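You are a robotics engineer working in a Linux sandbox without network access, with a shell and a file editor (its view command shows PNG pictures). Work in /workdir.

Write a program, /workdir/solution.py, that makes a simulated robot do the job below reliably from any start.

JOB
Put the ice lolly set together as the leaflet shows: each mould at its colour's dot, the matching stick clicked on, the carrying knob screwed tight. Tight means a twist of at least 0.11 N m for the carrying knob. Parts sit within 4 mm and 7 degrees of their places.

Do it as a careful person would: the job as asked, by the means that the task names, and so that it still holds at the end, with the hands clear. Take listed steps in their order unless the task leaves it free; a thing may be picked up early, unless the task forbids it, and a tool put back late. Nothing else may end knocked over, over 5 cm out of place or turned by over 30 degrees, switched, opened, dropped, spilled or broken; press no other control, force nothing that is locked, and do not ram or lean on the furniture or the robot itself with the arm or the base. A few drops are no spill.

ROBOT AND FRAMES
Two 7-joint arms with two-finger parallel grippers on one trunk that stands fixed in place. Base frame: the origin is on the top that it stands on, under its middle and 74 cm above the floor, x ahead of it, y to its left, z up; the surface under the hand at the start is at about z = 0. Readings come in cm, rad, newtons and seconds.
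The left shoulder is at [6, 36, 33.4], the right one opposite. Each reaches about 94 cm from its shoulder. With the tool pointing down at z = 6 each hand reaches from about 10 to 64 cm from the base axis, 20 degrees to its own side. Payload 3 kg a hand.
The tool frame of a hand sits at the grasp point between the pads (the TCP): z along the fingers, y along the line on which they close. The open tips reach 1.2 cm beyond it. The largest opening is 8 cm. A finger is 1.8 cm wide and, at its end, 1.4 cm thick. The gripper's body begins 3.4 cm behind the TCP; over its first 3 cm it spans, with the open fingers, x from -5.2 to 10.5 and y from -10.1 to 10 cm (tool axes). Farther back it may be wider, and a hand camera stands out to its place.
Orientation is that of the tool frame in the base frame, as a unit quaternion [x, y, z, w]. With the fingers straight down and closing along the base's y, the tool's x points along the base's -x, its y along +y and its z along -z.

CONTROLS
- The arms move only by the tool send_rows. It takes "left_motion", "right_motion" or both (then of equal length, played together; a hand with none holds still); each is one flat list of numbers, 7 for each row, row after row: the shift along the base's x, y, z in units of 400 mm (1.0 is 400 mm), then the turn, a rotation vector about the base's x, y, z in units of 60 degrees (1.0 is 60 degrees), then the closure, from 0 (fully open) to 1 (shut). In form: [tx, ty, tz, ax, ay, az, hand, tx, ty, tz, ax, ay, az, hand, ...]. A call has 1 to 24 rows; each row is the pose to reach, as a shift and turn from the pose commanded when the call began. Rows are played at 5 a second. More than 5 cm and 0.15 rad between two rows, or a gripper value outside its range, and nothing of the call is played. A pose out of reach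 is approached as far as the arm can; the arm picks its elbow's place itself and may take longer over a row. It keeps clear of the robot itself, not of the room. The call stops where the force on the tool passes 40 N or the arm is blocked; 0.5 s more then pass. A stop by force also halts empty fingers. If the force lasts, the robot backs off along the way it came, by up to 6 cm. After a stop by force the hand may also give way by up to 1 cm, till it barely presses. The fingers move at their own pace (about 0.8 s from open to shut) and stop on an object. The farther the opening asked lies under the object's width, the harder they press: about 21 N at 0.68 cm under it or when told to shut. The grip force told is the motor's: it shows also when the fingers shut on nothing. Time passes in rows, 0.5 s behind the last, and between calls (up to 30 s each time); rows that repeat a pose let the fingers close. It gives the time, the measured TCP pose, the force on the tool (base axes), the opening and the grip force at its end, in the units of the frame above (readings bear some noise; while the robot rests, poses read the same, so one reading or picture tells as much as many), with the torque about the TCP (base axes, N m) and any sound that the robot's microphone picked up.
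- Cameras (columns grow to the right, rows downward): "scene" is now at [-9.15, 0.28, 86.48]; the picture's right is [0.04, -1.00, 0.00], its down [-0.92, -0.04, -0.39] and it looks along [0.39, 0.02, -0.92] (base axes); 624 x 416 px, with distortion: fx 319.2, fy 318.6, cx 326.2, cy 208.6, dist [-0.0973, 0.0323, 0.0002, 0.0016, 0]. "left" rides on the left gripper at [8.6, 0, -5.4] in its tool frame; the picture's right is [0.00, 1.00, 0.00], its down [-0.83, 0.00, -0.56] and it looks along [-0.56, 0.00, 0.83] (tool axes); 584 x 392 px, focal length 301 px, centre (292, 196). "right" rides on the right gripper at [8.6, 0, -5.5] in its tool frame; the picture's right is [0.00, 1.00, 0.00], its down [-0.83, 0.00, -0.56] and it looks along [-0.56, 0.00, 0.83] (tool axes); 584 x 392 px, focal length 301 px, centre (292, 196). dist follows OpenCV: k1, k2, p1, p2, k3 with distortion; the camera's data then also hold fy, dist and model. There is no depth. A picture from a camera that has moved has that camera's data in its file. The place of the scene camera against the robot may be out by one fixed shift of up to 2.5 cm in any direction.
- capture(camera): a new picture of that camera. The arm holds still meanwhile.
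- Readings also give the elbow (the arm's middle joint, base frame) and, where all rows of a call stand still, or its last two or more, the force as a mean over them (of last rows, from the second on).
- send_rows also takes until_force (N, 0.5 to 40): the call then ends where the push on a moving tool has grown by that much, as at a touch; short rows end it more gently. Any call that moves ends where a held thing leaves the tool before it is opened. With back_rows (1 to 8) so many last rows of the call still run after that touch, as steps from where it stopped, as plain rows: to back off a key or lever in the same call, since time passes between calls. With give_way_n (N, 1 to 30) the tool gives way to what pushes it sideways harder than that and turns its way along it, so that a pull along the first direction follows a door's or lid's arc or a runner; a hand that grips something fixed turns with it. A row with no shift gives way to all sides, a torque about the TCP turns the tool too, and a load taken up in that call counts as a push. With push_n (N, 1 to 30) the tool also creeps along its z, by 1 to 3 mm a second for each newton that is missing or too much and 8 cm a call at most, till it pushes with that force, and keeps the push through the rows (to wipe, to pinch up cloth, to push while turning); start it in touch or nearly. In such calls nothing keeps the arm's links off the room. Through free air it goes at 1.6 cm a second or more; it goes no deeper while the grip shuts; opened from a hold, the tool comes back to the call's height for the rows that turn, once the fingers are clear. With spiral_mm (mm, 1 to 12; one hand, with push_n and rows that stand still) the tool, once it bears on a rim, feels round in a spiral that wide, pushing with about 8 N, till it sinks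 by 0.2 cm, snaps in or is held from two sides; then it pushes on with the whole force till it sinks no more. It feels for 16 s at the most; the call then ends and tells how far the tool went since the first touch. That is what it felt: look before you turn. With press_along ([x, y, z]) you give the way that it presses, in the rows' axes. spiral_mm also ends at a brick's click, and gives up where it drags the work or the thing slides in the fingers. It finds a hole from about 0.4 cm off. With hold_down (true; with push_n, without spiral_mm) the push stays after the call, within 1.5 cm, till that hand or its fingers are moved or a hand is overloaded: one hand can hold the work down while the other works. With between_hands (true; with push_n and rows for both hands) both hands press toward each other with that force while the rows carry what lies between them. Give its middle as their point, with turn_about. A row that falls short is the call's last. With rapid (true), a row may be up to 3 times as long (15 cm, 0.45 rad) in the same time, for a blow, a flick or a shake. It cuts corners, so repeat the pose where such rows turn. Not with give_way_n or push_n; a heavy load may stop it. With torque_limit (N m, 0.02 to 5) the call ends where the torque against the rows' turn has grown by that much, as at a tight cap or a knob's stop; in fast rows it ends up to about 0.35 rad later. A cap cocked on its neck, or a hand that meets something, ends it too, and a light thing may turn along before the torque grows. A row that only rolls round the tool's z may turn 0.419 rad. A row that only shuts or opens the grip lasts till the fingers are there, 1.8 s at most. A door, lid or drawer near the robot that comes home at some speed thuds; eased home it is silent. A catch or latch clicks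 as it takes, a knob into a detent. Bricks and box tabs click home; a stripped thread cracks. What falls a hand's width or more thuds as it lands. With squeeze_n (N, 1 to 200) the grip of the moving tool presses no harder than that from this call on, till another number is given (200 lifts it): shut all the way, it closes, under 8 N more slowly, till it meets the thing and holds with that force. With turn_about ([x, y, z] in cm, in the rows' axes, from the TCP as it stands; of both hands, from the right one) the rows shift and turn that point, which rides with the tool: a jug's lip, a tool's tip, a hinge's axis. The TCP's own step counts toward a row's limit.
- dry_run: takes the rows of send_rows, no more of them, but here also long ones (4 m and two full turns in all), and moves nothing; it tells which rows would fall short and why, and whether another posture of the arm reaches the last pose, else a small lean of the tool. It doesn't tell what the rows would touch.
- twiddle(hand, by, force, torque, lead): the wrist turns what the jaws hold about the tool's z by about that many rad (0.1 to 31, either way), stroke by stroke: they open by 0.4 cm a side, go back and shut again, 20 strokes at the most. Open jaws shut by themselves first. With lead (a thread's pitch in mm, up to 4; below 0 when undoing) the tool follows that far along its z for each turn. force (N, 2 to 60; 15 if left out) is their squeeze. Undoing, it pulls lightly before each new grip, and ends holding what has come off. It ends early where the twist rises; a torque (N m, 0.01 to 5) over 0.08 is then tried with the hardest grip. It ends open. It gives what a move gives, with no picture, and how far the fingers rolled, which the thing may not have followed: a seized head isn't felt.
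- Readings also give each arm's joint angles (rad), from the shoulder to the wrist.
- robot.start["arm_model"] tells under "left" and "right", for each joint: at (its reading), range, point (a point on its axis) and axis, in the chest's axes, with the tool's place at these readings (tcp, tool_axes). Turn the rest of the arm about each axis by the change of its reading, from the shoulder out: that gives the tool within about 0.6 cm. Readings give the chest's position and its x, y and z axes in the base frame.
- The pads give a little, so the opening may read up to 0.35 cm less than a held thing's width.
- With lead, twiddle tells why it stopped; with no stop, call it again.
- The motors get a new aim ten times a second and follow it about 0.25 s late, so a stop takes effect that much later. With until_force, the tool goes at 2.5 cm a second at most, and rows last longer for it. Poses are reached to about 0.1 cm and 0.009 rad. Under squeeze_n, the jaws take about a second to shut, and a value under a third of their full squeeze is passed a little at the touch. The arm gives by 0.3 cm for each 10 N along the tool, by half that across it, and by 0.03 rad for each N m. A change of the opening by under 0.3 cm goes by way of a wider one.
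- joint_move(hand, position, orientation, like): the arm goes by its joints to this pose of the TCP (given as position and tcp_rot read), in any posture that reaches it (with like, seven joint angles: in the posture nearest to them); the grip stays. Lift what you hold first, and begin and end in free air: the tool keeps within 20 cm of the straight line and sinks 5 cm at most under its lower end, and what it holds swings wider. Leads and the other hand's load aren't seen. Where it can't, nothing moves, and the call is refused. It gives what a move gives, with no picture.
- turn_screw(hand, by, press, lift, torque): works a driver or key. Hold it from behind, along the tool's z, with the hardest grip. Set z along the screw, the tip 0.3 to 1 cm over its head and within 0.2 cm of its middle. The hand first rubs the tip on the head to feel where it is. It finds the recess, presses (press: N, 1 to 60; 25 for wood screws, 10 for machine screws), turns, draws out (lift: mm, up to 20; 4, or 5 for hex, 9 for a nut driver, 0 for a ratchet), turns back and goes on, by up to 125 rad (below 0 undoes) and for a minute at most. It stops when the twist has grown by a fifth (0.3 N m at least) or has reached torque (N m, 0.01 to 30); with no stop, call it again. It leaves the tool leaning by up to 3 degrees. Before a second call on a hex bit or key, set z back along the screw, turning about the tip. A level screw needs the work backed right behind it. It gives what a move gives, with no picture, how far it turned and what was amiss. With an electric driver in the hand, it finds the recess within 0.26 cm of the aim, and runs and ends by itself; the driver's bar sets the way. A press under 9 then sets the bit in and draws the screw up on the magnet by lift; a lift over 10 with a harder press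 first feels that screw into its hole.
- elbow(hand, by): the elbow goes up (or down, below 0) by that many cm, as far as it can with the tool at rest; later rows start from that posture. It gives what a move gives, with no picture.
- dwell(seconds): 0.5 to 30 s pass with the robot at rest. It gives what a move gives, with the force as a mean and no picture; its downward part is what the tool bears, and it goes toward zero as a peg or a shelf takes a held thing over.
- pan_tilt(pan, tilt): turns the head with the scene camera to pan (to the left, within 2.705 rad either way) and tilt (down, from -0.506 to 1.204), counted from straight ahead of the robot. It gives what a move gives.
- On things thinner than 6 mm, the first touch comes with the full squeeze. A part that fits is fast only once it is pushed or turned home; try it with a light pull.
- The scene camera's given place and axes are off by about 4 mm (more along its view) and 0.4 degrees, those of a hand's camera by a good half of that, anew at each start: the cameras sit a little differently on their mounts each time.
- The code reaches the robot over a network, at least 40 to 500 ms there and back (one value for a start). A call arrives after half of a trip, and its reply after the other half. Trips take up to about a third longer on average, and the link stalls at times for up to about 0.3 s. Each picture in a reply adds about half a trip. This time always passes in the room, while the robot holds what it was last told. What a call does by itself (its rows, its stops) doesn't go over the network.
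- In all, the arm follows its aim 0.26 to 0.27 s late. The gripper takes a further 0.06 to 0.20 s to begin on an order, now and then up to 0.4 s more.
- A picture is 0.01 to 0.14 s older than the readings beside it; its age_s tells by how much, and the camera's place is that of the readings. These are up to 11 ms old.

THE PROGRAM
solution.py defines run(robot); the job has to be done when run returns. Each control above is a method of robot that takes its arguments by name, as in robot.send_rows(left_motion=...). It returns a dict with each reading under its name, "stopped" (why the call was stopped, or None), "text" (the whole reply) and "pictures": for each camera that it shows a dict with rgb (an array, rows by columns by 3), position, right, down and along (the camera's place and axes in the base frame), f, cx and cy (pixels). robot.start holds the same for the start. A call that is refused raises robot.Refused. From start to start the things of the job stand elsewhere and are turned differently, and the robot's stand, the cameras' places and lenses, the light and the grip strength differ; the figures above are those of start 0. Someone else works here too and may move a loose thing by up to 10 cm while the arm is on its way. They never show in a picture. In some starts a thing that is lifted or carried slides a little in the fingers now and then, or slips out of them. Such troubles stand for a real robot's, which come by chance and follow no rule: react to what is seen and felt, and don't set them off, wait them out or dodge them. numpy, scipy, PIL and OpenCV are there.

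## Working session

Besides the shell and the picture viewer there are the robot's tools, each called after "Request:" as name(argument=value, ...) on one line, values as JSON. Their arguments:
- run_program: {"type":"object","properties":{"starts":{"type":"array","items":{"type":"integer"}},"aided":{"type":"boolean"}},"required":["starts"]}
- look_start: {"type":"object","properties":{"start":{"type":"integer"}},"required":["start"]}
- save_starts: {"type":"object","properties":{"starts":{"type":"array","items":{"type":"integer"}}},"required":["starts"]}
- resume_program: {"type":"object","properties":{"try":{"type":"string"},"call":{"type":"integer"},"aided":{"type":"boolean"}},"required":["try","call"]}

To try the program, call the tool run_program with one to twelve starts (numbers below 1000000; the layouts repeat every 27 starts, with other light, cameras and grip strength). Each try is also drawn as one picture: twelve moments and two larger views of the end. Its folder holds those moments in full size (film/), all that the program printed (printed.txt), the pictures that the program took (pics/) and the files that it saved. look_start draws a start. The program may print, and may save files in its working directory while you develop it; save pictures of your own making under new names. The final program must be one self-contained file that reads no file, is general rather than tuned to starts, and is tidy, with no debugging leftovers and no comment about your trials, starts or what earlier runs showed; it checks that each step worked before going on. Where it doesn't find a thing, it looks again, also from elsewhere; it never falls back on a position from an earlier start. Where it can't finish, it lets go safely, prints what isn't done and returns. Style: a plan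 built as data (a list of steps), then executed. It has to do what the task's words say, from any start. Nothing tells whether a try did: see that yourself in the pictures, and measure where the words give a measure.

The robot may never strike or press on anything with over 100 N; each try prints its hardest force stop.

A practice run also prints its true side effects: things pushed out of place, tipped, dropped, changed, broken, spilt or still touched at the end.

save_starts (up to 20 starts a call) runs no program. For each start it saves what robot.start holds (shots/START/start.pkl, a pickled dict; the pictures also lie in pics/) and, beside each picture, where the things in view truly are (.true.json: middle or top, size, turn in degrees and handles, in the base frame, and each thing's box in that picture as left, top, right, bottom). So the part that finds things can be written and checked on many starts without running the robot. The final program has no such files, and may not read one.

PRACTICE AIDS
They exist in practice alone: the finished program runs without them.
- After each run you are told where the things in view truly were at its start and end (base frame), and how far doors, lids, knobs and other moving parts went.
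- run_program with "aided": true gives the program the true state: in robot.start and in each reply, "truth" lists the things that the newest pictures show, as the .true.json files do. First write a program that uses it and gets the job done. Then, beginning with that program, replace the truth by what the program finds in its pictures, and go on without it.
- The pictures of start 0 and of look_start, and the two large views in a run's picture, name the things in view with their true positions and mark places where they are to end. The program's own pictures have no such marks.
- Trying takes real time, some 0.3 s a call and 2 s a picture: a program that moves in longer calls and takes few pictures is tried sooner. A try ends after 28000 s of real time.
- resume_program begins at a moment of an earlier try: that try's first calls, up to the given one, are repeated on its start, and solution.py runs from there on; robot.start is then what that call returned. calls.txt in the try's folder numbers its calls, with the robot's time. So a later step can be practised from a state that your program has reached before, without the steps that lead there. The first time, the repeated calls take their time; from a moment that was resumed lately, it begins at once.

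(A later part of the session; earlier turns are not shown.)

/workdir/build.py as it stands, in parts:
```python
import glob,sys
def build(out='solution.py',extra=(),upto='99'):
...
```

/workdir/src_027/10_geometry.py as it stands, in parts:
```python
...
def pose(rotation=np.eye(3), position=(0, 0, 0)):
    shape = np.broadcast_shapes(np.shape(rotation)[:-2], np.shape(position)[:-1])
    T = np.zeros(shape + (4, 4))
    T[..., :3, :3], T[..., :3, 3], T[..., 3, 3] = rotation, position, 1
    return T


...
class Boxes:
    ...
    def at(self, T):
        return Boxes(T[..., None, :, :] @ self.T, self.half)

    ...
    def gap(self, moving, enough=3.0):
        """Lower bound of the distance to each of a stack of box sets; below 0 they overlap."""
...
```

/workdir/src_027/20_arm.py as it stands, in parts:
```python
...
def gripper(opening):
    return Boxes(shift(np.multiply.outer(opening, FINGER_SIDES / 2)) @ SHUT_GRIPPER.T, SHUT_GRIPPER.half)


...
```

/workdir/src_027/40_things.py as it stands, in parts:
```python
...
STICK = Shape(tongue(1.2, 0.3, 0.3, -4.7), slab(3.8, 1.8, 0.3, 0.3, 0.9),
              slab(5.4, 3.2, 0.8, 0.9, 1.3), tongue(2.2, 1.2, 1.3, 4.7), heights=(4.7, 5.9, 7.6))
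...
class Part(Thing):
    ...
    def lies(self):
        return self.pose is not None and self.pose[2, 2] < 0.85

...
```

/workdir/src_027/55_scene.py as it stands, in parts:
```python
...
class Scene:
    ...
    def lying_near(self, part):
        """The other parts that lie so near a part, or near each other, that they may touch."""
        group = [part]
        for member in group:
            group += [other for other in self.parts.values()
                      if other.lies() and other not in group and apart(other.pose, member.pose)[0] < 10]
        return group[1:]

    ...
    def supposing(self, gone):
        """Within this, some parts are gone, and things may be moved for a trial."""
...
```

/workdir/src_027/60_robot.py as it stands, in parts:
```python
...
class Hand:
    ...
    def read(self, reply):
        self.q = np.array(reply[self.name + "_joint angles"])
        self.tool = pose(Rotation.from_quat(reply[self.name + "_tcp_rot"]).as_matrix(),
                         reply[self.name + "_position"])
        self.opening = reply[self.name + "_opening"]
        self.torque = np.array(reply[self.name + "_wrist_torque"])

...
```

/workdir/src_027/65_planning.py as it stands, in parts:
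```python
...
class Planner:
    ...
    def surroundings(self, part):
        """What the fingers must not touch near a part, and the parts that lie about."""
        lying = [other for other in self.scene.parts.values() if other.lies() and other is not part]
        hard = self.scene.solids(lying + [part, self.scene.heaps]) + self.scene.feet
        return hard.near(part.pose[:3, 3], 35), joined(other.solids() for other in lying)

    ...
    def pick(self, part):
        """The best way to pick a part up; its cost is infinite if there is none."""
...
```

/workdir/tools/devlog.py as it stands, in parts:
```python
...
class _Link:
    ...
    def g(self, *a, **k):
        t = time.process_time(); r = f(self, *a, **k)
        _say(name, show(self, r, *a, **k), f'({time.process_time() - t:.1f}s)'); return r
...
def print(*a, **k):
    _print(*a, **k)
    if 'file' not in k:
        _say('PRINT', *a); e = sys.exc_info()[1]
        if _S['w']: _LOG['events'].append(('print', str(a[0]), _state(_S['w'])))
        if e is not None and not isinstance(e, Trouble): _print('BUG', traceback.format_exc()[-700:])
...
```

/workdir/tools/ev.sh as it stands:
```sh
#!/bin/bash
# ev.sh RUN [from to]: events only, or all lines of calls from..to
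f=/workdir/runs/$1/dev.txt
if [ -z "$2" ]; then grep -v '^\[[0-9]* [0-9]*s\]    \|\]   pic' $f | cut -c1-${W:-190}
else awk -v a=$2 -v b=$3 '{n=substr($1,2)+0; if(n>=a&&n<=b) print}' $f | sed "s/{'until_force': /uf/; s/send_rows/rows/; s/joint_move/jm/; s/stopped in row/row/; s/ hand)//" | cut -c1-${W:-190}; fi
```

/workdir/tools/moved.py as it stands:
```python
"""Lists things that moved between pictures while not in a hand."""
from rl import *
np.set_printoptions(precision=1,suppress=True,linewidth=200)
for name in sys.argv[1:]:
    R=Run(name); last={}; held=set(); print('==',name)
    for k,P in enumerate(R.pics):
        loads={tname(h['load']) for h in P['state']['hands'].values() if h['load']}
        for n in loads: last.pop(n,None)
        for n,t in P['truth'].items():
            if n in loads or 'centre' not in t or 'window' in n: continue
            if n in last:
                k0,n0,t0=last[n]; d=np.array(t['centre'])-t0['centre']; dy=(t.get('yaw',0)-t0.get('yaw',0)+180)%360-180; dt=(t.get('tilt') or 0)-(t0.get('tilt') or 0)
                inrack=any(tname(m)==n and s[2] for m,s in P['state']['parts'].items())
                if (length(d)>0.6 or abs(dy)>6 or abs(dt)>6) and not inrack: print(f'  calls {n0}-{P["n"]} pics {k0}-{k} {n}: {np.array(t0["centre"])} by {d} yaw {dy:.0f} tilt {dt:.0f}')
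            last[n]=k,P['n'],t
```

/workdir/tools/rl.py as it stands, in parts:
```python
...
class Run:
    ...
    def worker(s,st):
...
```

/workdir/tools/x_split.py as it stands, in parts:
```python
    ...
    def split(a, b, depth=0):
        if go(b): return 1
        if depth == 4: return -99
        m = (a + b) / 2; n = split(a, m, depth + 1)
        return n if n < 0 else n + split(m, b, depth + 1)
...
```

View /workdir/view/pv.png

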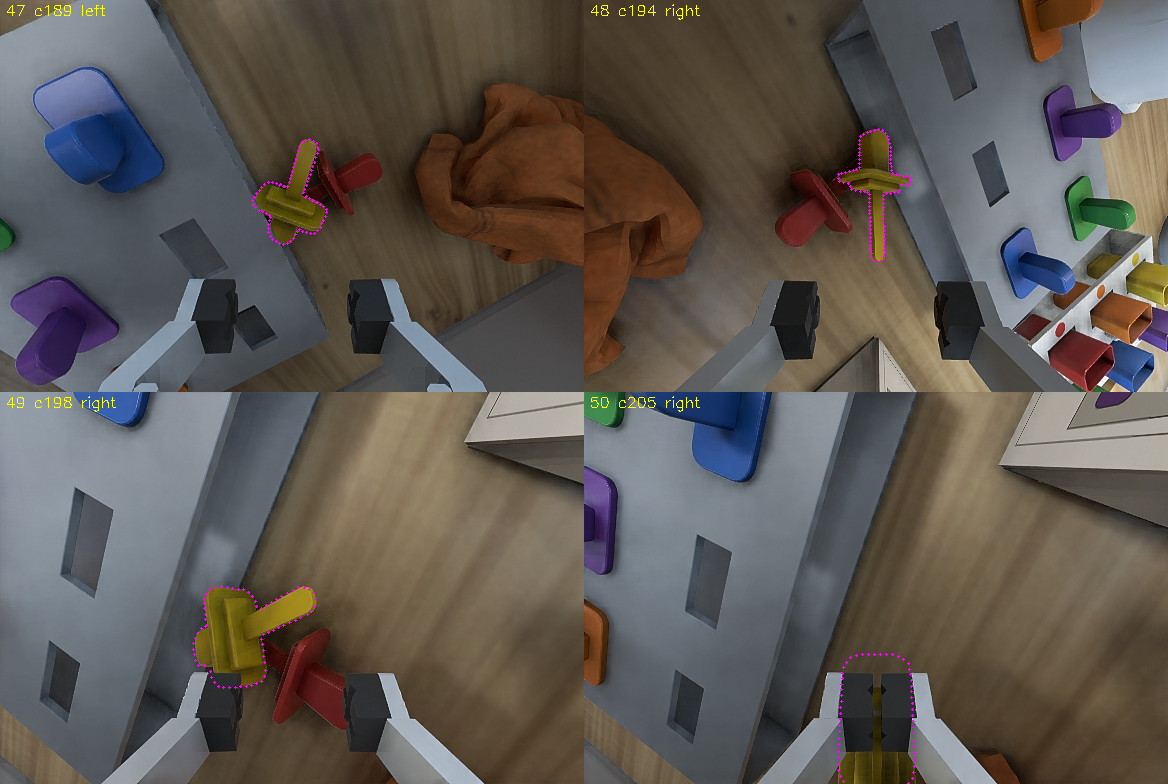

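```bash
cd /workdir && cat > tools/gripstat.py <<'EOF'
import re,glob,sys
import numpy as np
rows=[]
for f in sorted(sum([glob.glob(f'runs/{r}_start*/dev.txt') for r in sys.argv[1:]],[])):
    L=open(f).read().split('\n'); cur=None
    for i,l in enumerate(L):
        m=re.search(r'\] pick (.*?) cost ([\d.]+) (\w+) z(\S+) w([\d.]+) p(\d+) s([\d.]+) k(\d+)',l)
        if m: cur={**dict(zip(('name','cost','hand','z','w','p','s','k'),m.groups())),'seen':{}} ; picks=globals().setdefault('P',{}); picks[m.group(1)]=cur
        m=re.search(r'\] confirm (.*?) ERR',l) or re.search(r'\] confirm (\w+ \w+|knob) \(',l)
        if m:
            p=P[m.group(1)]
            nxt=[x for x in L[i+1:i+8] if '   rows' in x][:5]
            if len(nxt)>=3 and 'until_force' in nxt[1] and 'until' not in nxt[2]:
                o=[float(re.search(r' o (\S+)',x).group(1)) for x in nxt]; F=[np.linalg.norm(eval(re.search(r' F (\[.*?\])',x).group(1))) for x in nxt]
                rows.append((o[2]-float(p['w']),F[2],f.split('/')[1],l.split()[0],p['name'],p['w'],p['k'],p['cost'],o[2:],np.round(F[2:],1)))
print(len(rows))
for r in sorted(rows,key=lambda r:-abs(r[0]))[:14]: print('%.2f %.1f'%r[:2],*r[2:])
print()
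for r in sorted(rows,key=lambda r:-r[1])[:14]: print('%.2f %.1f'%r[:2],*r[2:])
EOF
./py tools/gripstat.py 021 022 025 027
```

```text
Traceback (most recent call last):
  File "/workdir/tools/gripstat.py", line 11, in <module>
    p=P[m.group(1)]
      ^
NameError: name 'P' is not defined
```

```bash
cd /workdir && ./py tools/moved.py 027_start540 027_start542 027_start543 027_start544 027_start546 027_start547 027_start554 027_start555 027_start563 027_start564 2>&1 | cut -c1-170
```

```text
== 027_start540
== 027_start542
== 027_start543
  calls 185-196 pics 40-41 blue lolly stick: [ 35.2 -15.7   5.9] by [7.8 0.7 0. ] yaw 0 tilt 0
  calls 185-196 pics 40-41 purple lolly stick: [ 28.  -24.3   5.9] by [7.9 0.7 0. ] yaw 0 tilt 0
  calls 185-205 pics 40-45 drying stand: [ 32.  -23.9   3.4] by [7.9 0.7 0. ] yaw 0 tilt 0
  calls 416-497 pics 87-92 drying stand: [ 39.9 -23.2   3.4] by [-7.9 -0.7  0. ] yaw 0 tilt 0
== 027_start544
  calls 396-460 pics 76-77 lolly rack: [27.9  6.4  3.2] by [0.3 0.  0. ] yaw -14 tilt 0
== 027_start546
  calls 198-205 pics 49-50 red lolly stick: [ 45.5 -41.3   1.3] by [18.8  7.7  0.6] yaw 23 tilt 30
  calls 198-205 pics 49-50 orange lolly stick: [ 28.  -44.5   5.9] by [ 3.1 -1.5  0. ] yaw 5 tilt 0
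  calls 198-205 pics 49-50 green lolly stick: [ 29.1 -29.    5.9] by [ 1.8 -1.5  0. ] yaw 5 tilt 0
  calls 198-205 pics 49-50 blue lolly stick: [ 37.1 -29.6   5.9] by [ 1.7 -0.7  0. ] yaw 5 tilt 0
  calls 198-205 pics 49-50 purple lolly stick: [ 28.6 -36.8   5.9] by [ 2.4 -1.4  0. ] yaw 5 tilt 0
  calls 198-205 pics 49-50 drying stand: [ 32.6 -37.1   3.4] by [ 2.4 -1.   0. ] yaw 5 tilt 0
== 027_start547
== 027_start554
  calls 251-262 pics 52-53 green lolly stick: [ 23.9 -23.5   4.7] by [ 3.3 -2.2 -1.7] yaw 85 tilt 113
  calls 251-262 pics 52-53 blue lolly stick: [ 39.3 -25.8   5.9] by [3.8 0.4 0. ] yaw 1 tilt 0
  calls 251-271 pics 52-57 drying stand: [ 35.8 -33.8   3.4] by [4.  0.3 0. ] yaw 1 tilt 0
  calls 415-498 pics 87-93 drying stand: [ 39.8 -33.5   3.4] by [-4.  -0.3  0. ] yaw -1 tilt 0
== 027_start555
== 027_start563
  calls 330-341 pics 62-63 green lolly stick: [ 24.7 -21.4   3. ] by [ 0.3 -0.2  0. ] yaw -1 tilt 8
  calls 330-350 pics 62-67 drying stand: [ 34.5 -31.5   3.4] by [ 3.9 -0.2  0. ] yaw 0 tilt 0
  calls 452-533 pics 87-92 drying stand: [ 38.4 -31.7   3.4] by [-3.9  0.3  0. ] yaw 0 tilt 0
== 027_start564
```

```bash
cd /workdir && sed -i 's/^rows=\[\]/rows=[]; P={}/; s/            p=P\[m.group(1)\]/            p=P.get(m.group(1))\n            if not p: continue/' tools/gripstat.py && ./py tools/gripstat.py 021 022 025 027
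```

```text
0
```

```bash
cd /workdir && grep -m3 "\] pick " runs/027_start546/dev.txt; grep -m3 "\] confirm" runs/027_start546/dev.txt; cat py; sed -n 5,20p tools/gripstat.py
```

```text
[35 73s] pick yellow mould cost 0.5 left z3.6 w2.5 p0 s0.0 k0 q[ 0.99 -0.07 -0.27  2.79 -0.05  0.42 -0.81] out[0.   0.   0.25] (5.7s)
[55 114s] pick orange mould cost 0.5 left z3.6 w2.5 p0 s0.0 k0 q[ 0.16  0.04 -0.21  2.67  0.02  0.43  0.82] out[ 0.   -0.    0.25] (2.2s)
[76 154s] pick red mould cost 0.8 right z3.6 w2.5 p15 s0.0 k0 q[ 1.09  0.61  0.04  1.69 -0.15  1.08 -0.34] out[0.   0.   0.25] (1.4s)
[39 86s] confirm yellow mould ERR [-0.04  0.08  0.02] tilt 0/0 yaw -0 (0.1s)
[59 123s] confirm orange mould ERR [-0.02  0.01  0.04] tilt 0/0 yaw 0 (0.1s)
[82 164s] confirm red mould ERR [-0.09 -0.05  0.03] tilt 0/0 yaw -0 (0.1s)
#!/bin/bash
cd /workdir; OMP_NUM_THREADS=1 OPENBLAS_NUM_THREADS=1 PYTHONPATH=$PYTHONPATH:/workdir:/workdir/tools exec python "$@"
    L=open(f).read().split('\n'); cur=None
    for i,l in enumerate(L):
        m=re.search(r'\] pick (.*?) cost ([\d.]+) (\w+) z(\S+) w([\d.]+) p(\d+) s([\d.]+) k(\d+)',l)
        if m: cur={**dict(zip(('name','cost','hand','z','w','p','s','k'),m.groups())),'seen':{}} ; picks=globals().setdefault('P',{}); picks[m.group(1)]=cur
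        m=re.search(r'\] confirm (.*?) ERR',l) or re.search(r'\] confirm (\w+ \w+|knob) \(',l)
        if m:
            p=P.get(m.group(1))
            if not p: continue
            nxt=[x for x in L[i+1:i+8] if '   rows' in x][:5]
            if len(nxt)>=3 and 'until_force' in nxt[1] and 'until' not in nxt[2]:
                o=[float(re.search(r' o (\S+)',x).group(1)) for x in nxt]; F=[np.linalg.norm(eval(re.search(r' F (\[.*?\])',x).group(1))) for x in nxt]
                rows.append((o[2]-float(p['w']),F[2],f.split('/')[1],l.split()[0],p['name'],p['w'],p['k'],p['cost'],o[2:],np.round(F[2:],1)))
print(len(rows))
for r in sorted(rows,key=lambda r:-abs(r[0]))[:14]: print('%.2f %.1f'%r[:2],*r[2:])
print()
for r in sorted(rows,key=lambda r:-r[1])[:14]: print('%.2f %.1f'%r[:2],*r[2:])
```

```bash
cd /workdir && sed -i "s/'   rows' in x/'send_rows' in x/" tools/gripstat.py && ./py tools/gripstat.py 021 022 025 027
```

```text
271
1.60 10.4 027_start546 [198 yellow stick 0.3 45 5.5 [1.9, 1.48, 0.28] [10.4 10.5  0.9]
1.44 1.1 025_start22 [149 green mould 2.5 0 1.6 [3.94, 3.94, 3.92] [1.1 0.2 0.2]
1.35 1.1 027_start544 [330 knob 3.1 0 2.4 [4.45, 4.45, 4.45] [1.1 0.5 0.5]
-0.91 1.6 027_start547 [228 red stick 1.2 30 4.0 [0.29, 0.29, 0.29] [1.6 2.1 0.7]
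0.76 12.7 025_start26 [351 blue stick 1.2 30 4.1 [1.96, 1.92, 1.16] [12.7 13.   5.1]
-0.74 0.2 025_start13 [282 orange stick 1.0 15 5.4 [0.26, 0.26, 0.26] [0.2 0.7 0.3]
-0.70 2.5 025_start1 [223 yellow stick 1.0 30 8.2 [0.3, 0.3, 0.3] [2.5 2.9 0.8]
-0.70 0.8 027_start540 [366 green stick 1.0 0 5.4 [0.3, 0.3, 0.3] [0.8 0.4 0.6]
-0.70 1.6 027_start564 [234 red stick 1.0 15 5.8 [0.3, 0.3, 0.3] [1.6 2.4 0.9]
-0.68 5.0 025_start13 [395 purple stick 1.0 0 4.5 [0.32, 0.32, 0.32] [5.  4.3 0.7]
-0.66 3.8 025_start9 [326 green stick 1.0 0 5.8 [0.34, 0.34, 0.34] [3.8 2.8 0.1]
0.46 2.6 025_start19 [117 blue mould 2.5 30 2.9 [2.96, 2.93, 2.59] [2.6 1.2 0.7]
0.33 2.9 025_start22 [80 red mould 2.5 15 2.6 [2.83, 2.69, 2.54] [2.9 4.2 0.2]
0.30 4.3 025_start22 [125 blue mould 2.5 30 3.0 [2.8, 2.8, 2.8] [4.3 0.2 0.2]

0.76 12.7 025_start26 [351 blue stick 1.2 30 4.1 [1.96, 1.92, 1.16] [12.7 13.   5.1]
1.60 10.4 027_start546 [198 yellow stick 0.3 45 5.5 [1.9, 1.48, 0.28] [10.4 10.5  0.9]
0.12 10.1 025_start8 [196 orange stick 1.2 30 4.9 [1.32, 1.19, 0.53] [10.1  8.2  9.1]
0.19 7.3 025_start11 [360 orange stick 0.3 0 5.5 [0.49, 0.42, 2.97] [7.3 7.5 0.7]
0.08 5.0 025_start20 [325 purple stick 1.2 15 1.5 [1.28, 1.24, 1.18] [5.  5.  1.3]
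0.11 5.0 025_start13 [236 orange stick 0.3 15 5.1 [0.41, 0.4, 0.26] [5.  5.2 3.6]
-0.68 5.0 025_start13 [395 purple stick 1.0 0 4.5 [0.32, 0.32, 0.32] [5.  4.3 0.7]
0.30 4.3 025_start22 [125 blue mould 2.5 30 3.0 [2.8, 2.8, 2.8] [4.3 0.2 0.2]
-0.66 3.8 025_start9 [326 green stick 1.0 0 5.8 [0.34, 0.34, 0.34] [3.8 2.8 0.1]
0.24 3.0 025_start13 [63 orange mould 2.5 15 1.4 [2.74, 2.61, 2.59] [3.  1.8 1.1]
-0.07 2.9 025_start1 [289 orange stick 0.3 15 5.9 [0.23, 0.23, 0.23] [2.9 2.3 0.5]
0.33 2.9 025_start22 [80 red mould 2.5 15 2.6 [2.83, 2.69, 2.54] [2.9 4.2 0.2]
0.46 2.6 025_start19 [117 blue mould 2.5 30 2.9 [2.96, 2.93, 2.59] [2.6 1.2 0.7]
-0.70 2.5 025_start1 [223 yellow stick 1.0 30 8.2 [0.3, 0.3, 0.3] [2.5 2.9 0.8]
```

```bash
cd /workdir && cat > tools/t546.py <<'EOF'
from rl import *
np.set_printoptions(precision=2,suppress=True,linewidth=200)
R=Run('027_start546')
ev=[e for e in R.events if e[0]=='pick' and e[1]=='yellow stick'][0]
w=R.worker(ev[2]); p=w.scene.parts['yellow stick']
for n,q in w.scene.parts.items():
    if q.pose is not None and q.shape is STICK: print(n,q.pose[:3,3],q.match,q.lies())
pk=w.planner.pick(p); g=pk.grip; print(pk.cost,g.width,g.opening,g.short)
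hard,lying=w.planner.surroundings(p); T=p.pose@g.tool
for o in (g.opening,2.5,1.9,1.2,0.3): print(o,lying.gap(gripper(o).at(T)),hard.gap(gripper(o).at(T)))
with w.scene.supposing(w.scene.lying_near(p)): print('alone',w.planner.pick(p).cost)
print('red',w.planner.pick(w.scene.parts['red stick']).cost)
EOF
./py tools/t546.py; W=200 tools/ev.sh 025_start26 345 362;  W=200 tools/ev.sh 025_start8 194 204
```

```text
red stick [ 45.38 -41.15   2.97] 0.4433225007885811 True
orange stick [ 27.96 -44.5    5.91] 0.7532875020988286 False
yellow stick [ 43.03 -39.63   2.6 ] 0.8622896455786515 True
green stick [ 29.12 -28.93   5.86] 0.8229363405058536 False
blue stick [ 37.13 -29.55   6.  ] 0.6761586215425205 False
purple stick [ 28.54 -36.69   5.91] 0.7958840175925457 False
5.494829220891651 0.3 3.4278759594743864 0.5
3.4278759594743864 0.7221803664953774 1.0155773047776384
2.5 0.5307170027207413 1.409831607562561
1.9 0.4037890183438503 1.6247323762464658
1.2 0.32007552238045317 1.7431096050021653
0.3 0.3066915286881657 1.7431096050021653
alone 3.7852711648101294
red 4.678633618777524
[345 699s]    jm left [57.52 17.46 41.2 ] o 2.65 F [0.1, -0.2, -0.5] Tz 0.04     
[346 702s]    jm left [43.26 36.08 64.35] o 2.65 F [0.6, 0.3, 0.5] Tz -0.05     
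[347 705s]    jm right [44.5   4.64 14.38] o 3.21 F [-0.1, 0.7, 0.1] Tz 0.04     
[348 705s]   pic 65 right
[348 705s] refit blue stick 0.99 moved [ 0.06 -0.03 -0.07 -0.   -0.01 -0.01] ERR [ 0.11 -0.04 -0.09] tilt 118/119 yaw -1 (0.0s)
[348 705s] pick blue stick cost 4.1 right z-3.4 w1.2 p180 s0.0 k30 q[ 0.95  0.67 -0.1   1.73 -0.27  1.22  1.08] out[0. 0. 0.] (1.0s)
[349 707s]    rows right [44.54  4.59 14.39] o 3.7 F [-0.3, 0.7, 0.1] Tz -0.02     
[350 709s]    jm right [47.21  3.81  8.79] o 3.7 F [-0.5, 0.4, -0.2] Tz -0.01     
[351 709s]   pic 66 right
[351 709s] refit blue stick 0.99 moved [ 0.1  -0.14 -0.14  0.01 -0.01 -0.03] ERR [ 0.15 -0.15 -0.16] tilt 118/119 yaw -2 (0.1s)
[351 709s] confirm blue stick ERR [ 0.06 -0.03 -0.03] tilt 119/119 yaw -1 (0.3s)
[352 710s]    rows right [47.14  3.7   8.82] o 3.7 F [-1.0, -0.1, 0.2] Tz 0.0     
[353 713s]    rows right [46.89  1.11  4.63] o 3.7 F [-0.5, 0.6, -0.1] Tz 0.04 uf3.0}    
[354 715s]    rows right [47.01  0.92  5.08] o 1.96 F [-0.3, -4.5, 11.9] Tz 0.03     
[355 716s]    rows right [47.01  0.97  5.1 ] o 1.92 F [-0.1, -4.1, 12.3] Tz 0.0 uf10}    
[356 718s]    rows right [47.11  1.08  7.25] o 1.16 F [-0.7, -2.4, 4.5] Tz -0.02 uf10}    
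[357 720s]    rows right [46.95  1.08 10.  ] o 1.1 F [0.0, 0.1, -0.2] Tz -0.01 uf10}    
[358 720s]   pic 67 right
[358 720s] inspect blue stick 0.98 held [-0.03 -0.05  3.88] z[ 0.03 -0.01  1.  ] ERR [ 0.04 -0.08 -0.08] tilt 148/148 yaw -1 (0.2s)
[358 720s] passing z3.3 w1.2 p0 s0.0 k0 (1.3s)
[359 722s]    rows left [43.26 36.01 64.36] o 2.65 F [0.2, 0.1, -0.3] Tz 0.01     
[360 727s]    jm right [39.69  6.58 29.24] o 1.1 F [-0.2, 0.4, 0.3] Tz 0.0     DQ like [ 0.98  0.07 -0.26  2.14  0.75  1.11 -0.95] got [ 0.81  0.06 -0.08  2.15  0.73  1.1  -0.94]
[361 731s]    jm right [33.72  8.45 27.53] o 1.1 F [0.2, -0.5, -0.5] Tz -0.03     
[362 734s]    jm left [34.76 19.51 22.55] o 2.65 F [0.2, 0.3, 0.4] Tz -0.02     
[194 381s]    jm left [ 23.5  -41.11  13.62] o 3.45 F [0.9, 0.1, 0.9] Tz 0.01     
[195 382s]    jm left [ 23.51 -41.19   7.65] o 3.45 F [0.2, 0.0, 0.1] Tz 0.03     
[196 382s]   pic 42 left
[196 382s] refit orange stick 0.99 moved [-0.14 -0.06 -0.22  0.   -0.   -0.  ] ERR [-0.18 -0.16 -0.28] tilt 107/106 yaw 0 (0.1s)
[196 382s] confirm orange stick ERR [-0.05 -0.08 -0.07] tilt 107/106 yaw -0 (0.3s)
[197 384s]    rows left [ 23.31 -41.13   7.51] o 3.45 F [0.6, -0.9, 0.0] Tz -0.02     
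[198 387s]    rows left [ 24.14 -43.51   3.24] o 3.45 F [0.4, -0.2, 0.9] Tz -0.01 uf3.0}    
[199 388s]    rows left [ 24.37 -43.75   4.06] o 1.32 F [0.5, 0.3, 10.1] Tz 0.08     
[200 389s]    rows left [ 23.24 -42.12   4.15] o 1.19 F [1.7, -3.6, 7.2] Tz 0.18 uf10}    
[201 391s]    rows left [ 23.23 -42.01   6.68] o 0.53 F [0.9, 0.9, 9.0] Tz 0.06 uf10}    
[202 393s]    rows left [ 23.23 -41.83   8.96] o 0.25 F [0.3, -0.1, -0.3] Tz 0.01 uf10}    
[203 393s]   pic 43 left
[203 393s] inspect orange stick 0.89 held [-1.77  0.03  4.03] z[-0.49  0.    0.87] ERR [-0.21  0.01 -0.04] tilt 145/146 yaw -1 (0.2s)
[203 393s] passing z3.3 w1.2 p0 s0.0 k0 (1.8s)
[204 396s]    rows right [ 43.26 -36.02  64.34] o 2.61 F [-0.3, -0.1, -0.4] Tz 0.01     
[204 396s] route 4 (2.4s)
```

```bash
cd /workdir && cat > tools/rackturn.py <<'EOF'
from rl import *
import glob
for d in sorted(sum([glob.glob(f'/workdir/runs/{r}_start*') for r in sys.argv[1:]],[])):
    if not os.path.exists(d+'/log.pkl'): continue
    R=Run(d); ys=[(P['n'],P['truth']['lolly rack']) for P in R.pics if 'lolly rack' in P['truth']]
    y0=ys[0][1]; dy=lambda a,b:(a['yaw']-b['yaw']+180)%360-180
    big=[(a[0],b[0],round(dy(b[1],a[1]))) for a,b in zip(ys,ys[1:]) if abs(dy(b[1],a[1]))>=2]
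    print(os.path.basename(d),'total',round(dy(ys[-1][1],y0)),np.round(np.array(ys[-1][1]['centre'])-y0['centre'],1),big)
EOF
sed -i 's/^import glob/import glob,os/' tools/rackturn.py; ./py tools/rackturn.py 025 027; W=150 tools/ev.sh 027_start544 394 460 | grep -v "pic " | tail -42
```

```text
025_start1 total -3 [ 0.3 -0.2  0. ] [(500, 562, -2)]
025_start11 total -3 [ 0.4 -0.1  0. ] [(657, 668, -3)]
025_start13 total 7 [-0.1  0.   0. ] [(516, 585, 7)]
025_start17 total -16 [ 0.5 -0.1  0. ] [(415, 430, -9), (434, 504, -7)]
025_start19 total 1 [0.4 0.  0. ] []
025_start20 total -5 [-0.2  0.1  0. ] [(464, 536, -4)]
025_start22 total 5 [0.  0.1 0. ] [(465, 528, 5)]
025_start26 total -4 [ 0.2 -0.2  0. ] [(436, 499, -4)]
025_start8 total -8 [0.1 0.  0. ] [(375, 386, -2), (389, 453, -6)]
025_start9 total 1 [0.2 0.1 0. ] [(410, 474, 3)]
027_start540 total -6 [0. 0. 0.] [(423, 486, -6)]
027_start542 total 4 [0.1 0.2 0. ] [(383, 452, 5)]
027_start543 total 3 [-0.3 -0.1  0. ] [(416, 488, 2)]
027_start544 total -14 [ 0.1 -0.1  0. ] [(396, 460, -14)]
027_start546 total -2 [0. 0. 0.] []
027_start547 total 3 [-0.5  0.1  0. ] [(418, 481, 4)]
027_start554 total 4 [0.1 0.1 0. ] [(419, 489, 3)]
027_start555 total -2 [-0.2  0.1  0. ] [(325, 388, -2)]
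027_start563 total 6 [-0.2  0.3  0. ] [(452, 524, 5)]
027_start564 total 0 [ 0.  -0.4  0. ] []
[419 933s]    rows right [27.97  6.43 15.09] o 3.07 F [2.0, 2.3, 3.1] Tz -0.02 {'torque_limit': 0.2}    
[420 934s]    rows right [27.97  6.43 15.08] o 4.54 F [-0.2, 0.8, -0.1] Tz 0.0     
[421 939s]    rows right [27.95  6.41 14.81] o 4.54 F [-0.4, 0.4, -0.3] Tz -0.01     
[422 940s]    rows right [28.05  6.4  15.2 ] o 4.54 F [-0.3, -0.2, 0.2] Tz 0.03 uf3.0}    
[423 941s]    rows right [28.01  6.43 15.2 ] o 3.08 F [-2.4, 1.3, 0.3] Tz 0.02     
[424 943s]    rows right [27.91  6.48 15.15] o 3.08 F [-2.8, 1.7, 6.3] Tz -0.02     
[425 947s]    rows right [27.96  6.45 15.03] o 3.08 F [-2.3, 2.1, 6.2] Tz -0.03 {'torque_limit': 0.2}    
[426 948s]    rows right [27.96  6.45 15.03] o 4.54 F [-0.1, -0.2, 0.3] Tz 0.03     
[427 953s]    rows right [27.94  6.43 14.68] o 4.54 F [1.0, 1.1, -0.6] Tz -0.01     
[428 954s]    rows right [27.93  6.35 15.05] o 4.54 F [0.1, -0.2, 0.1] Tz -0.01 uf3.0}    
[429 956s]    rows right [27.91  6.37 15.06] o 3.01 F [-1.2, 1.3, 0.4] Tz 0.06     
[430 957s]    rows right [27.91  6.38 15.06] o 3.01 F [-1.8, -1.1, 5.3] Tz 0.02     
[431 961s]    rows right [28.03  6.43 14.96] o 3.01 F [0.4, -2.8, 9.2] Tz 0.0 {'torque_limit': 0.2}    
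[432 963s]    rows right [28.04  6.42 14.96] o 4.53 F [0.7, 0.3, -1.2] Tz 0.0     
[433 967s]    rows right [27.96  6.41 14.72] o 4.53 F [-0.3, 0.5, 0.3] Tz -0.02     
[434 969s]    rows right [27.96  6.36 15.05] o 4.53 F [-0.5, -0.5, -0.9] Tz -0.02 uf3.0}    
[435 970s]    rows right [27.93  6.38 15.03] o 3.05 F [-1.9, 0.6, -0.3] Tz -0.01     
[436 972s]    rows right [27.91  6.39 15.02] o 3.05 F [-2.4, -1.2, 6.4] Tz 0.0     
[437 976s]    rows right [28.05  6.43 14.92] o 3.05 F [0.8, -2.2, 8.1] Tz 0.0 {'torque_limit': 0.2}    
[438 978s]    rows right [28.07  6.42 14.92] o 4.53 F [-1.1, 0.7, -0.9] Tz -0.02     
[439 982s]    rows right [27.88  6.43 14.55] o 4.53 F [0.1, 0.3, -0.2] Tz -0.02     
[440 983s]    rows right [27.89  6.44 14.88] o 4.53 F [-0.1, -0.8, 1.1] Tz 0.01 uf3.0}    
[441 985s]    rows right [27.91  6.43 14.87] o 3.04 F [1.8, 0.4, 0.6] Tz -0.01     
[442 986s]    rows right [27.92  6.43 14.87] o 3.04 F [1.0, -1.6, 4.8] Tz -0.02     
[443 990s]    rows right [27.89  6.51 14.73] o 3.04 F [-0.6, 0.1, 0.5] Tz 0.04 {'torque_limit': 0.2} row 16 (right: the torque grew by the amount aske
[444 991s]    rows right [28.03  6.51 14.74] o 4.52 F [0.2, 0.4, -0.6] Tz 0.0     
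[445 995s]    rows right [28.04  6.48 14.75] o 4.52 F [0.5, 0.7, 0.3] Tz 0.01     
[446 996s]    rows right [28.05  6.35 14.9 ] o 4.52 F [-0.3, 1.1, -0.1] Tz -0.01 uf3.0}    
[447 998s]    rows right [28.01  6.39 14.92] o 3.04 F [-1.6, 1.0, 0.5] Tz 0.04     
[448 999s]    rows right [27.95  6.43 14.87] o 3.04 F [-3.6, -0.3, 6.9] Tz 0.01     
[449 1000s]    rows right [28.09  6.39 14.77] o 3.04 F [1.2, -0.7, 0.2] Tz 0.11 {'torque_limit': 0.2} row 3 (right: the torque grew by the amount aske
[450 1002s]    rows right [28.06  6.4  14.77] o 4.52 F [-0.3, -0.4, 0.4] Tz 0.01     
[451 1004s]    rows right [28.07  6.46 19.7 ] o 4.52 F [0.9, 0.2, -0.3] Tz 0.01     
[452 1006s]    rows right [28.07  6.46 19.68] o 0.0 F [0.3, 0.5, 0.7] Tz 0.01     
[453 1007s]    rows right [27.95  6.46 17.76] o 0.0 F [-0.3, -0.5, -0.6] Tz 0.02 uf3.0}    
[454 1010s]    rows right [27.82  6.45 16.65] o 0.0 F [0.3, -0.6, 0.4] Tz -0.01 uf3.0} row 8 (right: FORCE   
[455 1012s]    rows right [27.78  6.37 21.7 ] o 0.0 F [1.2, -0.2, -0.9] Tz -0.01     
[455 1012s] press_on_top knob z 10.30 (0.0s)
[456 1014s]    jm right [ 47.11 -10.65  43.63] o 0.0 F [0.6, -0.1, -0.8] Tz -0.01     
[457 1018s]    jm right [ 43.23 -36.06  64.34] o 0.0 F [0.1, -0.2, 0.3] Tz 0.01     
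[458 1021s]    jm left [38.06 -0.59 45.85] o 2.58 F [0.4, 0.3, -0.4] Tz 0.02     
[459 1023s]    jm left [38.03 -0.58 19.85] o 2.58 F [0.1, 0.5, -0.6] Tz -0.04     
```

```bash
cd /workdir && cat src/50_finding.py | sed -n 150,283p
```

```text
             for T in moulds if abs(T[2, 3] - BLOCK_SLOTS[0, 2]) < 0.25 for half_turn in (0, np.pi) for slot in BLOCK_SLOTS]
    filled = [np.sum(length(apply(T, BLOCK_SLOTS)[:, None] - places) < 1.2) for T in poses]
    found = [fit(views, [(BLOCK, "wood")], T, solids, ON_TABLE / 4, (0.8, 0.5, 0.3))
             for T, count in zip(poses, filled) if count == max(filled) > 2]
    return max(found, key=lambda one: match(one[1]))[0] if found else None


def find_heaps(volume, left_edge):
    """Boxes for the large patches of colour on the table, such as clothes."""
    heaps = Boxes()
    layer = round(2 / volume.step)
    for colour in COLOURS:
        share = volume.gather(lambda view: view.map(colour), 1.5)[:, :, layer] / np.maximum(volume.count[:, :, layer], 1)
        patches = ndimage.binary_opening((share > 0.55) & (volume.points[:, :, layer, 1] < left_edge - 1), np.ones((5, 5)))
        labels, count = ndimage.label(patches)
        for label in range(1, count + 1):
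            xy = volume.points[:, :, layer, :2][labels == label]
            if len(xy) * volume.step ** 2 > 80:
                variances, axes = np.linalg.eigh(np.cov(xy.T))
                a, b = 2 * np.sqrt(variances)
                spans = [(-u * a, u * a, -v * b, v * b, 0, top)
                         for u, v, top in ((0.85, 0.35, 4), (0.35, 0.85, 4), (0.62, 0.62, 8.5))]
                heaps += Boxes.spanning(*spans).at(flat_pose(*xy.mean(0), np.arctan2(axes[1, 0], axes[0, 0])))
    return heaps


def spread_out(points, count):
    chosen = [points[0]]
    distance = np.full(len(points), np.inf)
    for _ in range(count - 1):
        distance = np.minimum(distance, length(points - chosen[-1]))
        chosen.append(points[distance.argmax()])
    return np.array(chosen)


@functools.cache
def probes(shape):
    """Points within a shape, and points a little outside it."""
    points = lattice(*[np.arange(-reach, reach + 0.01, 0.15) for reach in (3.9, 3.0, 6.3)])
    distance = shape.boxes.nearest(points)
    return spread_out(points[distance < -0.12], 36), spread_out(points[np.abs(distance - 0.9) < 0.1], 44)


def presence(volume, colour, solids):
    """The share of the pictures that show a colour at each point.

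    Those that cannot tell count less: another part is in front or, for white, no wood is behind.
    """
    if colour == "white":
        unclear = {view: view.covered(solids) for view in volume.views}
    else:
        unclear = {view: np.maximum(view.map("any") - view.map(colour), 0) for view in volume.views}
    hits = volume.gather(lambda view: view.specks(colour) * (1 - unclear[view]), 0.7)
    return (hits + 0.1) / (volume.count - 0.7 * volume.gather(unclear.get, 0.7) + 0.4)


def sightings(volume, agreement, most=3):
    """The places where the pictures agree best."""
    strength = ndimage.gaussian_filter(agreement ** 3 * (volume.count > 1), 1.2 / volume.step, mode="constant")
    places, least = [], max(0.006, 0.1 * strength.max())
    while len(places) < most and strength.max() > least:
        places.append(volume.points.reshape(-1, 3)[strength.argmax()])
        strength[length((volume.points - places[-1]) * [1, 1, 0.5]) < 5.5] = 0
    return places


def lowest(shape, T):
    return apply(T, shape.points)[..., 2].min(-1)


def unlike(shape, A, B):
    """How far the points of a shape lie apart in two poses, whichever way round it is."""
    points = shape.boxes.corners().reshape(-1, 3) * ([0, 0, 1] if shape.is_round else 1)
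    return np.minimum(*[length(apply(A, points * [s, s, 1]) - apply(B, points)).max(-1) for s in (1, -1)])


def guesses(volume, values, shape, centres, turns, most):
    """The most promising poses of a shape, all different."""
    inside, outside = probes(shape)
    scores = volume.scan(values, centres, turns, inside) - 0.7 * volume.scan(values, centres, turns, outside)
    scores[centres[:, 2:] + lowest(shape, turns) < -0.6] = -1
    centre, which = np.unravel_index(np.argsort(-scores, None)[:400], scores.shape)
    poses, chosen = shift(centres[centre]) @ turns[which], []
    while len(poses) and len(chosen) < most:
        chosen.append(poses[0])
        poses = poses[unlike(shape, poses, poses[0]) > 2.2]
    return chosen


def stood_up(shape, T):
    """The nearest pose in which a shape stands upright, on the table or in a holder."""
    height = min(shape.heights, key=lambda height: abs(height - T[2, 3]))
    return flat_pose(T[0, 3], T[1, 3], np.arctan2(T[1, 0], T[0, 0]), height)


def stands(shape, T):
    distance, angle = apart(T, stood_up(shape, T))
    return distance < 0.3 and angle < 0.045


def fit_part(views, part, T, solids, reaches=(0.8, 0.5, 0.3, 0.2, 0.15)):
    """A part's pose near T, and how well it matches.  A pose within another thing matches less."""
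    solids, outlines, found = solids.near(T[:3, 3], 40), part.outlines(part.colour), []
    if T[2, 2] > 0.9995:
        found.append(fit(views, outlines[-1:], T, solids, UPRIGHT, reaches) + (0.0,))
        T, reaches = found[0][0], reaches[1:]
    found.append(fit(views, outlines, T, solids, ANY_POSE, reaches) + (0.03 * len(found),))
    T, edges, _ = max(found, key=lambda one: match(one[1]) - one[2])
    points = apply(T, probes(part.shape)[0])
    if T[2, 2] > 0.97:
        points = points[points[:, 2] > T[2, 3] + 1.2]
    within = (solids.nearest(points) < -0.15).mean()
    return T, match(edges) - within - 0.3 * max(0, -0.3 - lowest(part.shape, T))


def find_part(views, part, place, solids, upright):
    """The best pose of a part near a place, upright or lying anyhow; its match; the views used."""
    steps, count = np.arange(-3, 3.1), 1 if part.shape.is_round else 6
    if upright:
        turns, most = turn(2, np.arange(2 * count) * np.pi / (2 * count)), 1
        offsets = lattice(steps * 0.7, steps * 0.7, part.shape.heights)
    else:
        turns = frame_along(sphere_points(130), EX)[:, None] @ turn(2, np.arange(count) * np.pi / count)
        turns, most = turns.reshape(-1, 4, 4), 8
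        offsets = lattice(steps, steps, np.arange(1.3, 6.5) + max(0, place[2] - 7))
    views = sorted((view for view in views if view.frames(view.project(place)[0], -10)),
                   key=lambda view: length(view.eye() - place))[:6]
    volume = Volume(views, (*place[:2] - 9, -1), (*place[:2] + 9, 17), 0.45, solids.near(place, 12))
    values = presence(volume, part.colour, solids) ** 1.5
    poses = guesses(volume, values, part.shape, place * [1, 1, 0] + offsets, turns, most)
    if len(poses) > 3:
        rough = [fit_part(views, part, T, solids, (1.2, 0.8, 0.5)) for T in poses]
        poses = [T for T, _ in sorted(rough, key=lambda one: -one[1])[:3]]
    return max((fit_part(views, part, T, solids) + (views,) for T in poses), key=lambda one: one[1])
```

```bash
cd /workdir && W=190 tools/ev.sh 027_start540 236 275 | grep -v "  jm \| pic " ; echo; W=170 tools/ev.sh 027_start547 366 418 | grep -v "  jm \| pic " | awk 'NR<14 || NR>30'
```

```text
[237 524s] refit red stick 0.9 moved [ 0.03  0.   -0.07 -0.01 -0.   -0.  ] ERR [ 0.01 -0.   -0.05] tilt 108/106 yaw -1 (0.1s)
[237 524s] pick red stick cost 6.6 right z-2.9 w1.2 p60 s0.9 k30 q[-0.11  0.27  0.04  2.64 -1.73  0.83 -0.49] out[0. 0. 0.] (1.6s)
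[238 527s]    rows right [ 41.53 -45.73  14.28] o 3.75 F [0.4, -0.1, -0.4] Tz -0.02     
[240 530s] refit red stick 0.93 moved [-0.08 -0.04 -0.07  0.03  0.03 -0.  ] ERR [-0.1  -0.05 -0.05] tilt 105/106 yaw -0 (0.1s)
[240 530s] confirm red stick ERR [-0.05 -0.    0.02] tilt 107/106 yaw -1 (0.3s)
[241 532s]    rows right [ 44.9  -47.8    6.64] o 3.75 F [-0.8, 0.3, -0.8] Tz 0.01     
[242 535s]    rows right [ 45.91 -51.54   3.46] o 3.75 F [-0.1, 0.1, -0.3] Tz 0.0 uf3.0}    
[243 537s]    rows right [ 45.91 -51.52   3.47] o 1.12 F [0.4, -0.3, 0.1] Tz 0.04     
[244 538s]    rows right [ 45.91 -51.53   3.48] o 1.13 F [-0.2, 0.6, 0.9] Tz 0.04 uf10}    
[245 540s]    rows right [ 45.88 -51.48   6.01] o 1.13 F [-0.7, -0.8, -0.7] Tz -0.01 uf10}    
[246 542s]    rows right [ 45.82 -51.49   9.07] o 1.13 F [-0.5, 0.3, -0.5] Tz 0.03 uf10}    
[247 542s] inspect red stick None held [-2.94  0.   -0.85] z[-0.86  0.   -0.5 ] ERR [-0.12  0.14 -0.13] tilt 110/104 yaw -1 (0.1s)
[247 542s] passing z3.1 w2.2 p0 s0.0 k0 (1.8s)
[248 546s]    rows left [43.29 36.   64.35] o 3.57 F [0.3, 0.5, 0.3] Tz -0.02     
[253 554s] inspect red stick 0.91 held [-2.65  0.04 -0.93] z[-0.8  -0.01 -0.6 ] ERR [ 0.04 -0.06  0.03] tilt 22/22 yaw 2 (0.4s)
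[253 554s] PRINT Trying to click the red stick on: it has slid in the fingers.
[257 563s] inspect red stick None held [-2.65  0.04 -0.93] z[-0.8  -0.01 -0.6 ] ERR [0.   0.02 0.06] tilt 53/54 yaw 1 (0.1s)
[257 563s] passing z1.1 w5.4 p105 s0.0 k0 (1.8s)
[258 567s]    rows left [43.27 36.02 64.4 ] o 6.78 F [0.4, 0.1, 0.6] Tz 0.01     
[264 577s] inspect red stick 0.74 held [-2.72  0.06 -0.95] z[-0.81  0.   -0.58] ERR [ 0.04 -0.13  0.06] tilt 60/60 yaw 1 (2.7s)
[265 582s]    rows left [33.84 -8.22 29.06] o 6.78 F [0.4, 1.0, 0.9] Tz 0.04     
[266 585s]    rows left [ 34.89 -12.48  26.65] o 6.78 F [0.0, -0.8, 0.2] Tz 0.01 uf3.0}    
[267 587s]    rows left [ 34.91 -12.46  26.65] o 5.32 F [0.7, -0.3, -1.5] Tz -0.01     
[268 589s]    rows right [ 32.   -11.47  24.1 ] o 3.69 F [0.5, -0.5, -0.4] Tz 0.02     
[269 590s]    rows right [ 34.3  -15.64  22.81] o 3.69 F [-0.2, -0.1, -0.4] Tz 0.03     
[270 590s] inspect red stick 0.78 held [ 0.99  0.05 -0.18] z[-0.97 -0.    0.25] ERR [ 0.27 -0.2   0.07] tilt 60/60 yaw 1 (0.1s)
[270 590s] passing z3.3 w1.2 p0 s0.0 k0 (1.4s)
[271 594s]    rows right [ 34.3  -15.63  22.81] o 2.63 F [1.0, -0.6, 0.1] Tz -0.01     

[366 762s]    rows right [28.49  6.42 16.06] o 3.06 F [-0.9, -0.5, -0.8] Tz 0.03 uf4.5}    
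[367 763s]    rows right [28.58  6.52 15.66] o 3.06 F [-0.2, 1.3, 0.7] Tz 0.03 uf2.5} row 5 (right: FORCE   
[368 765s]    rows right [28.52  6.08 16.22] o 3.06 F [-0.3, 0.4, 0.4] Tz -0.05 uf4.5}    
[369 766s]    rows right [28.44  6.03 15.66] o 3.06 F [0.3, 0.3, 0.7] Tz -0.01 uf2.5} row 6 (right: FORCE   
[370 768s]    rows right [28.44  6.3  16.14] o 3.06 F [0.3, -0.3, 0.0] Tz 0.02 uf4.5}    
[371 770s]    rows right [28.41  6.38 15.65] o 3.06 F [-0.5, 0.3, 0.2] Tz 0.02 uf2.5} row 5 (right: FORCE   
[372 771s]    rows right [28.59  6.22 16.22] o 3.06 F [0.3, 0.8, -1.6] Tz 0.0 uf4.5}    
[373 773s]    rows right [28.59  6.13 15.65] o 3.06 F [-0.1, 0.7, -0.1] Tz 0.05 uf2.5} row 5 (right: FORCE   
[374 774s]    rows right [28.85  6.37 16.09] o 3.06 F [-0.5, -1.1, 0.1] Tz -0.01 uf4.5}    
[375 776s]    rows right [28.82  6.39 15.66] o 3.06 F [0.5, 0.2, 0.8] Tz -0.02 uf2.5} row 6 (right: FORCE   
[376 777s]    rows right [28.25  6.3  16.1 ] o 3.06 F [-0.1, 0.0, 0.3] Tz -0.03 uf4.5}    
[377 779s]    rows right [28.14  6.35 15.66] o 3.06 F [0.8, -0.2, 0.4] Tz -0.01 uf2.5} row 5 (right: FORCE   
[378 780s]    rows right [28.55  6.11 16.14] o 3.06 F [-0.3, -0.1, 0.5] Tz 0.0 uf4.5}    
[396 810s]    rows right [28.31  5.92 16.23] o 3.06 F [-0.1, 0.2, -0.2] Tz -0.01 uf4.5}    
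[397 812s]    rows right [28.24  6.02 15.65] o 3.06 F [-1.2, 0.4, 0.0] Tz 0.01 uf2.5} row 6 (right: FORCE   
[398 815s]    rows right [28.07  5.97 23.08] o 3.06 F [0.5, -0.3, -0.1] Tz -0.01     
[398 815s] PRINT Trying to start the carrying knob on its stud: it did not go into its seat.
[401 821s] inspect knob 0.79 held [ 0.4  -0.02  4.18] z[-0.02  0.01 -1.  ] ERR [ 0.   -0.12  0.02] tilt 1/2 yaw 12 (0.2s)
[404 827s] inspect knob 0.82 held [ 0.34 -0.01  4.21] z[-0.03  0.01 -1.  ] ERR [ 0.05 -0.12  0.01] tilt 1/1 yaw 12 (0.1s)
[404 827s] find_seat [28.27  6.1  11.  ] ERR [ 0.07 -0.1  -0.  ] tilt 0/0 yaw 0 (0.1s)
[405 828s]    rows right [28.15  6.26 23.22] o 3.06 F [0.2, 0.9, -0.2] Tz 0.03     
[406 833s]    rows right [27.72  5.8  16.37] o 3.06 F [0.3, -0.7, 0.0] Tz 0.0 uf4.5}    
[407 835s]    rows right [27.76  5.81 15.66] o 3.06 F [-0.1, 0.8, 0.9] Tz 0.0 uf2.5} row 7 (right: FORCE   
[408 837s]    rows right [27.83  5.93 16.33] o 3.06 F [-0.8, -0.7, -0.8] Tz -0.01     
[409 838s]    rows right [28.11  6.3  16.27] o 3.06 F [-0.9, 0.3, 0.3] Tz 0.02 uf4.5}    
[410 841s]    rows right [28.11  6.23 15.23] o 3.06 F [1.7, -1.4, -2.6] Tz 0.0 uf2.5} row 8 (right: FORCE   
[411 842s]    rows right [28.11  6.23 15.23] o 3.06 F [-0.8, -0.3, 0.5] Tz -0.03 uf4} row 2 (right: FORCE   
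[412 845s]    rows right [28.18  6.31 15.21] o 3.06 F [-0.8, -0.9, -0.3] Tz 0.01     
[413 846s]    rows right [28.19  6.31 15.21] o 4.45 F [0.7, -0.2, -0.1] Tz 0.02     
[414 848s]    rows right [28.3   6.26 20.26] o 4.45 F [0.4, 0.0, 0.5] Tz 0.0     
[415 848s] sits_right knob True off [0. 0. 0.] ERR [ 0.07 -0.1  -0.  ] tilt 0/0 yaw 58 (0.1s)
[416 850s]    rows right [28.3   6.26 20.25] o 4.56 F [0.2, 0.0, 0.0] Tz 0.0     
```

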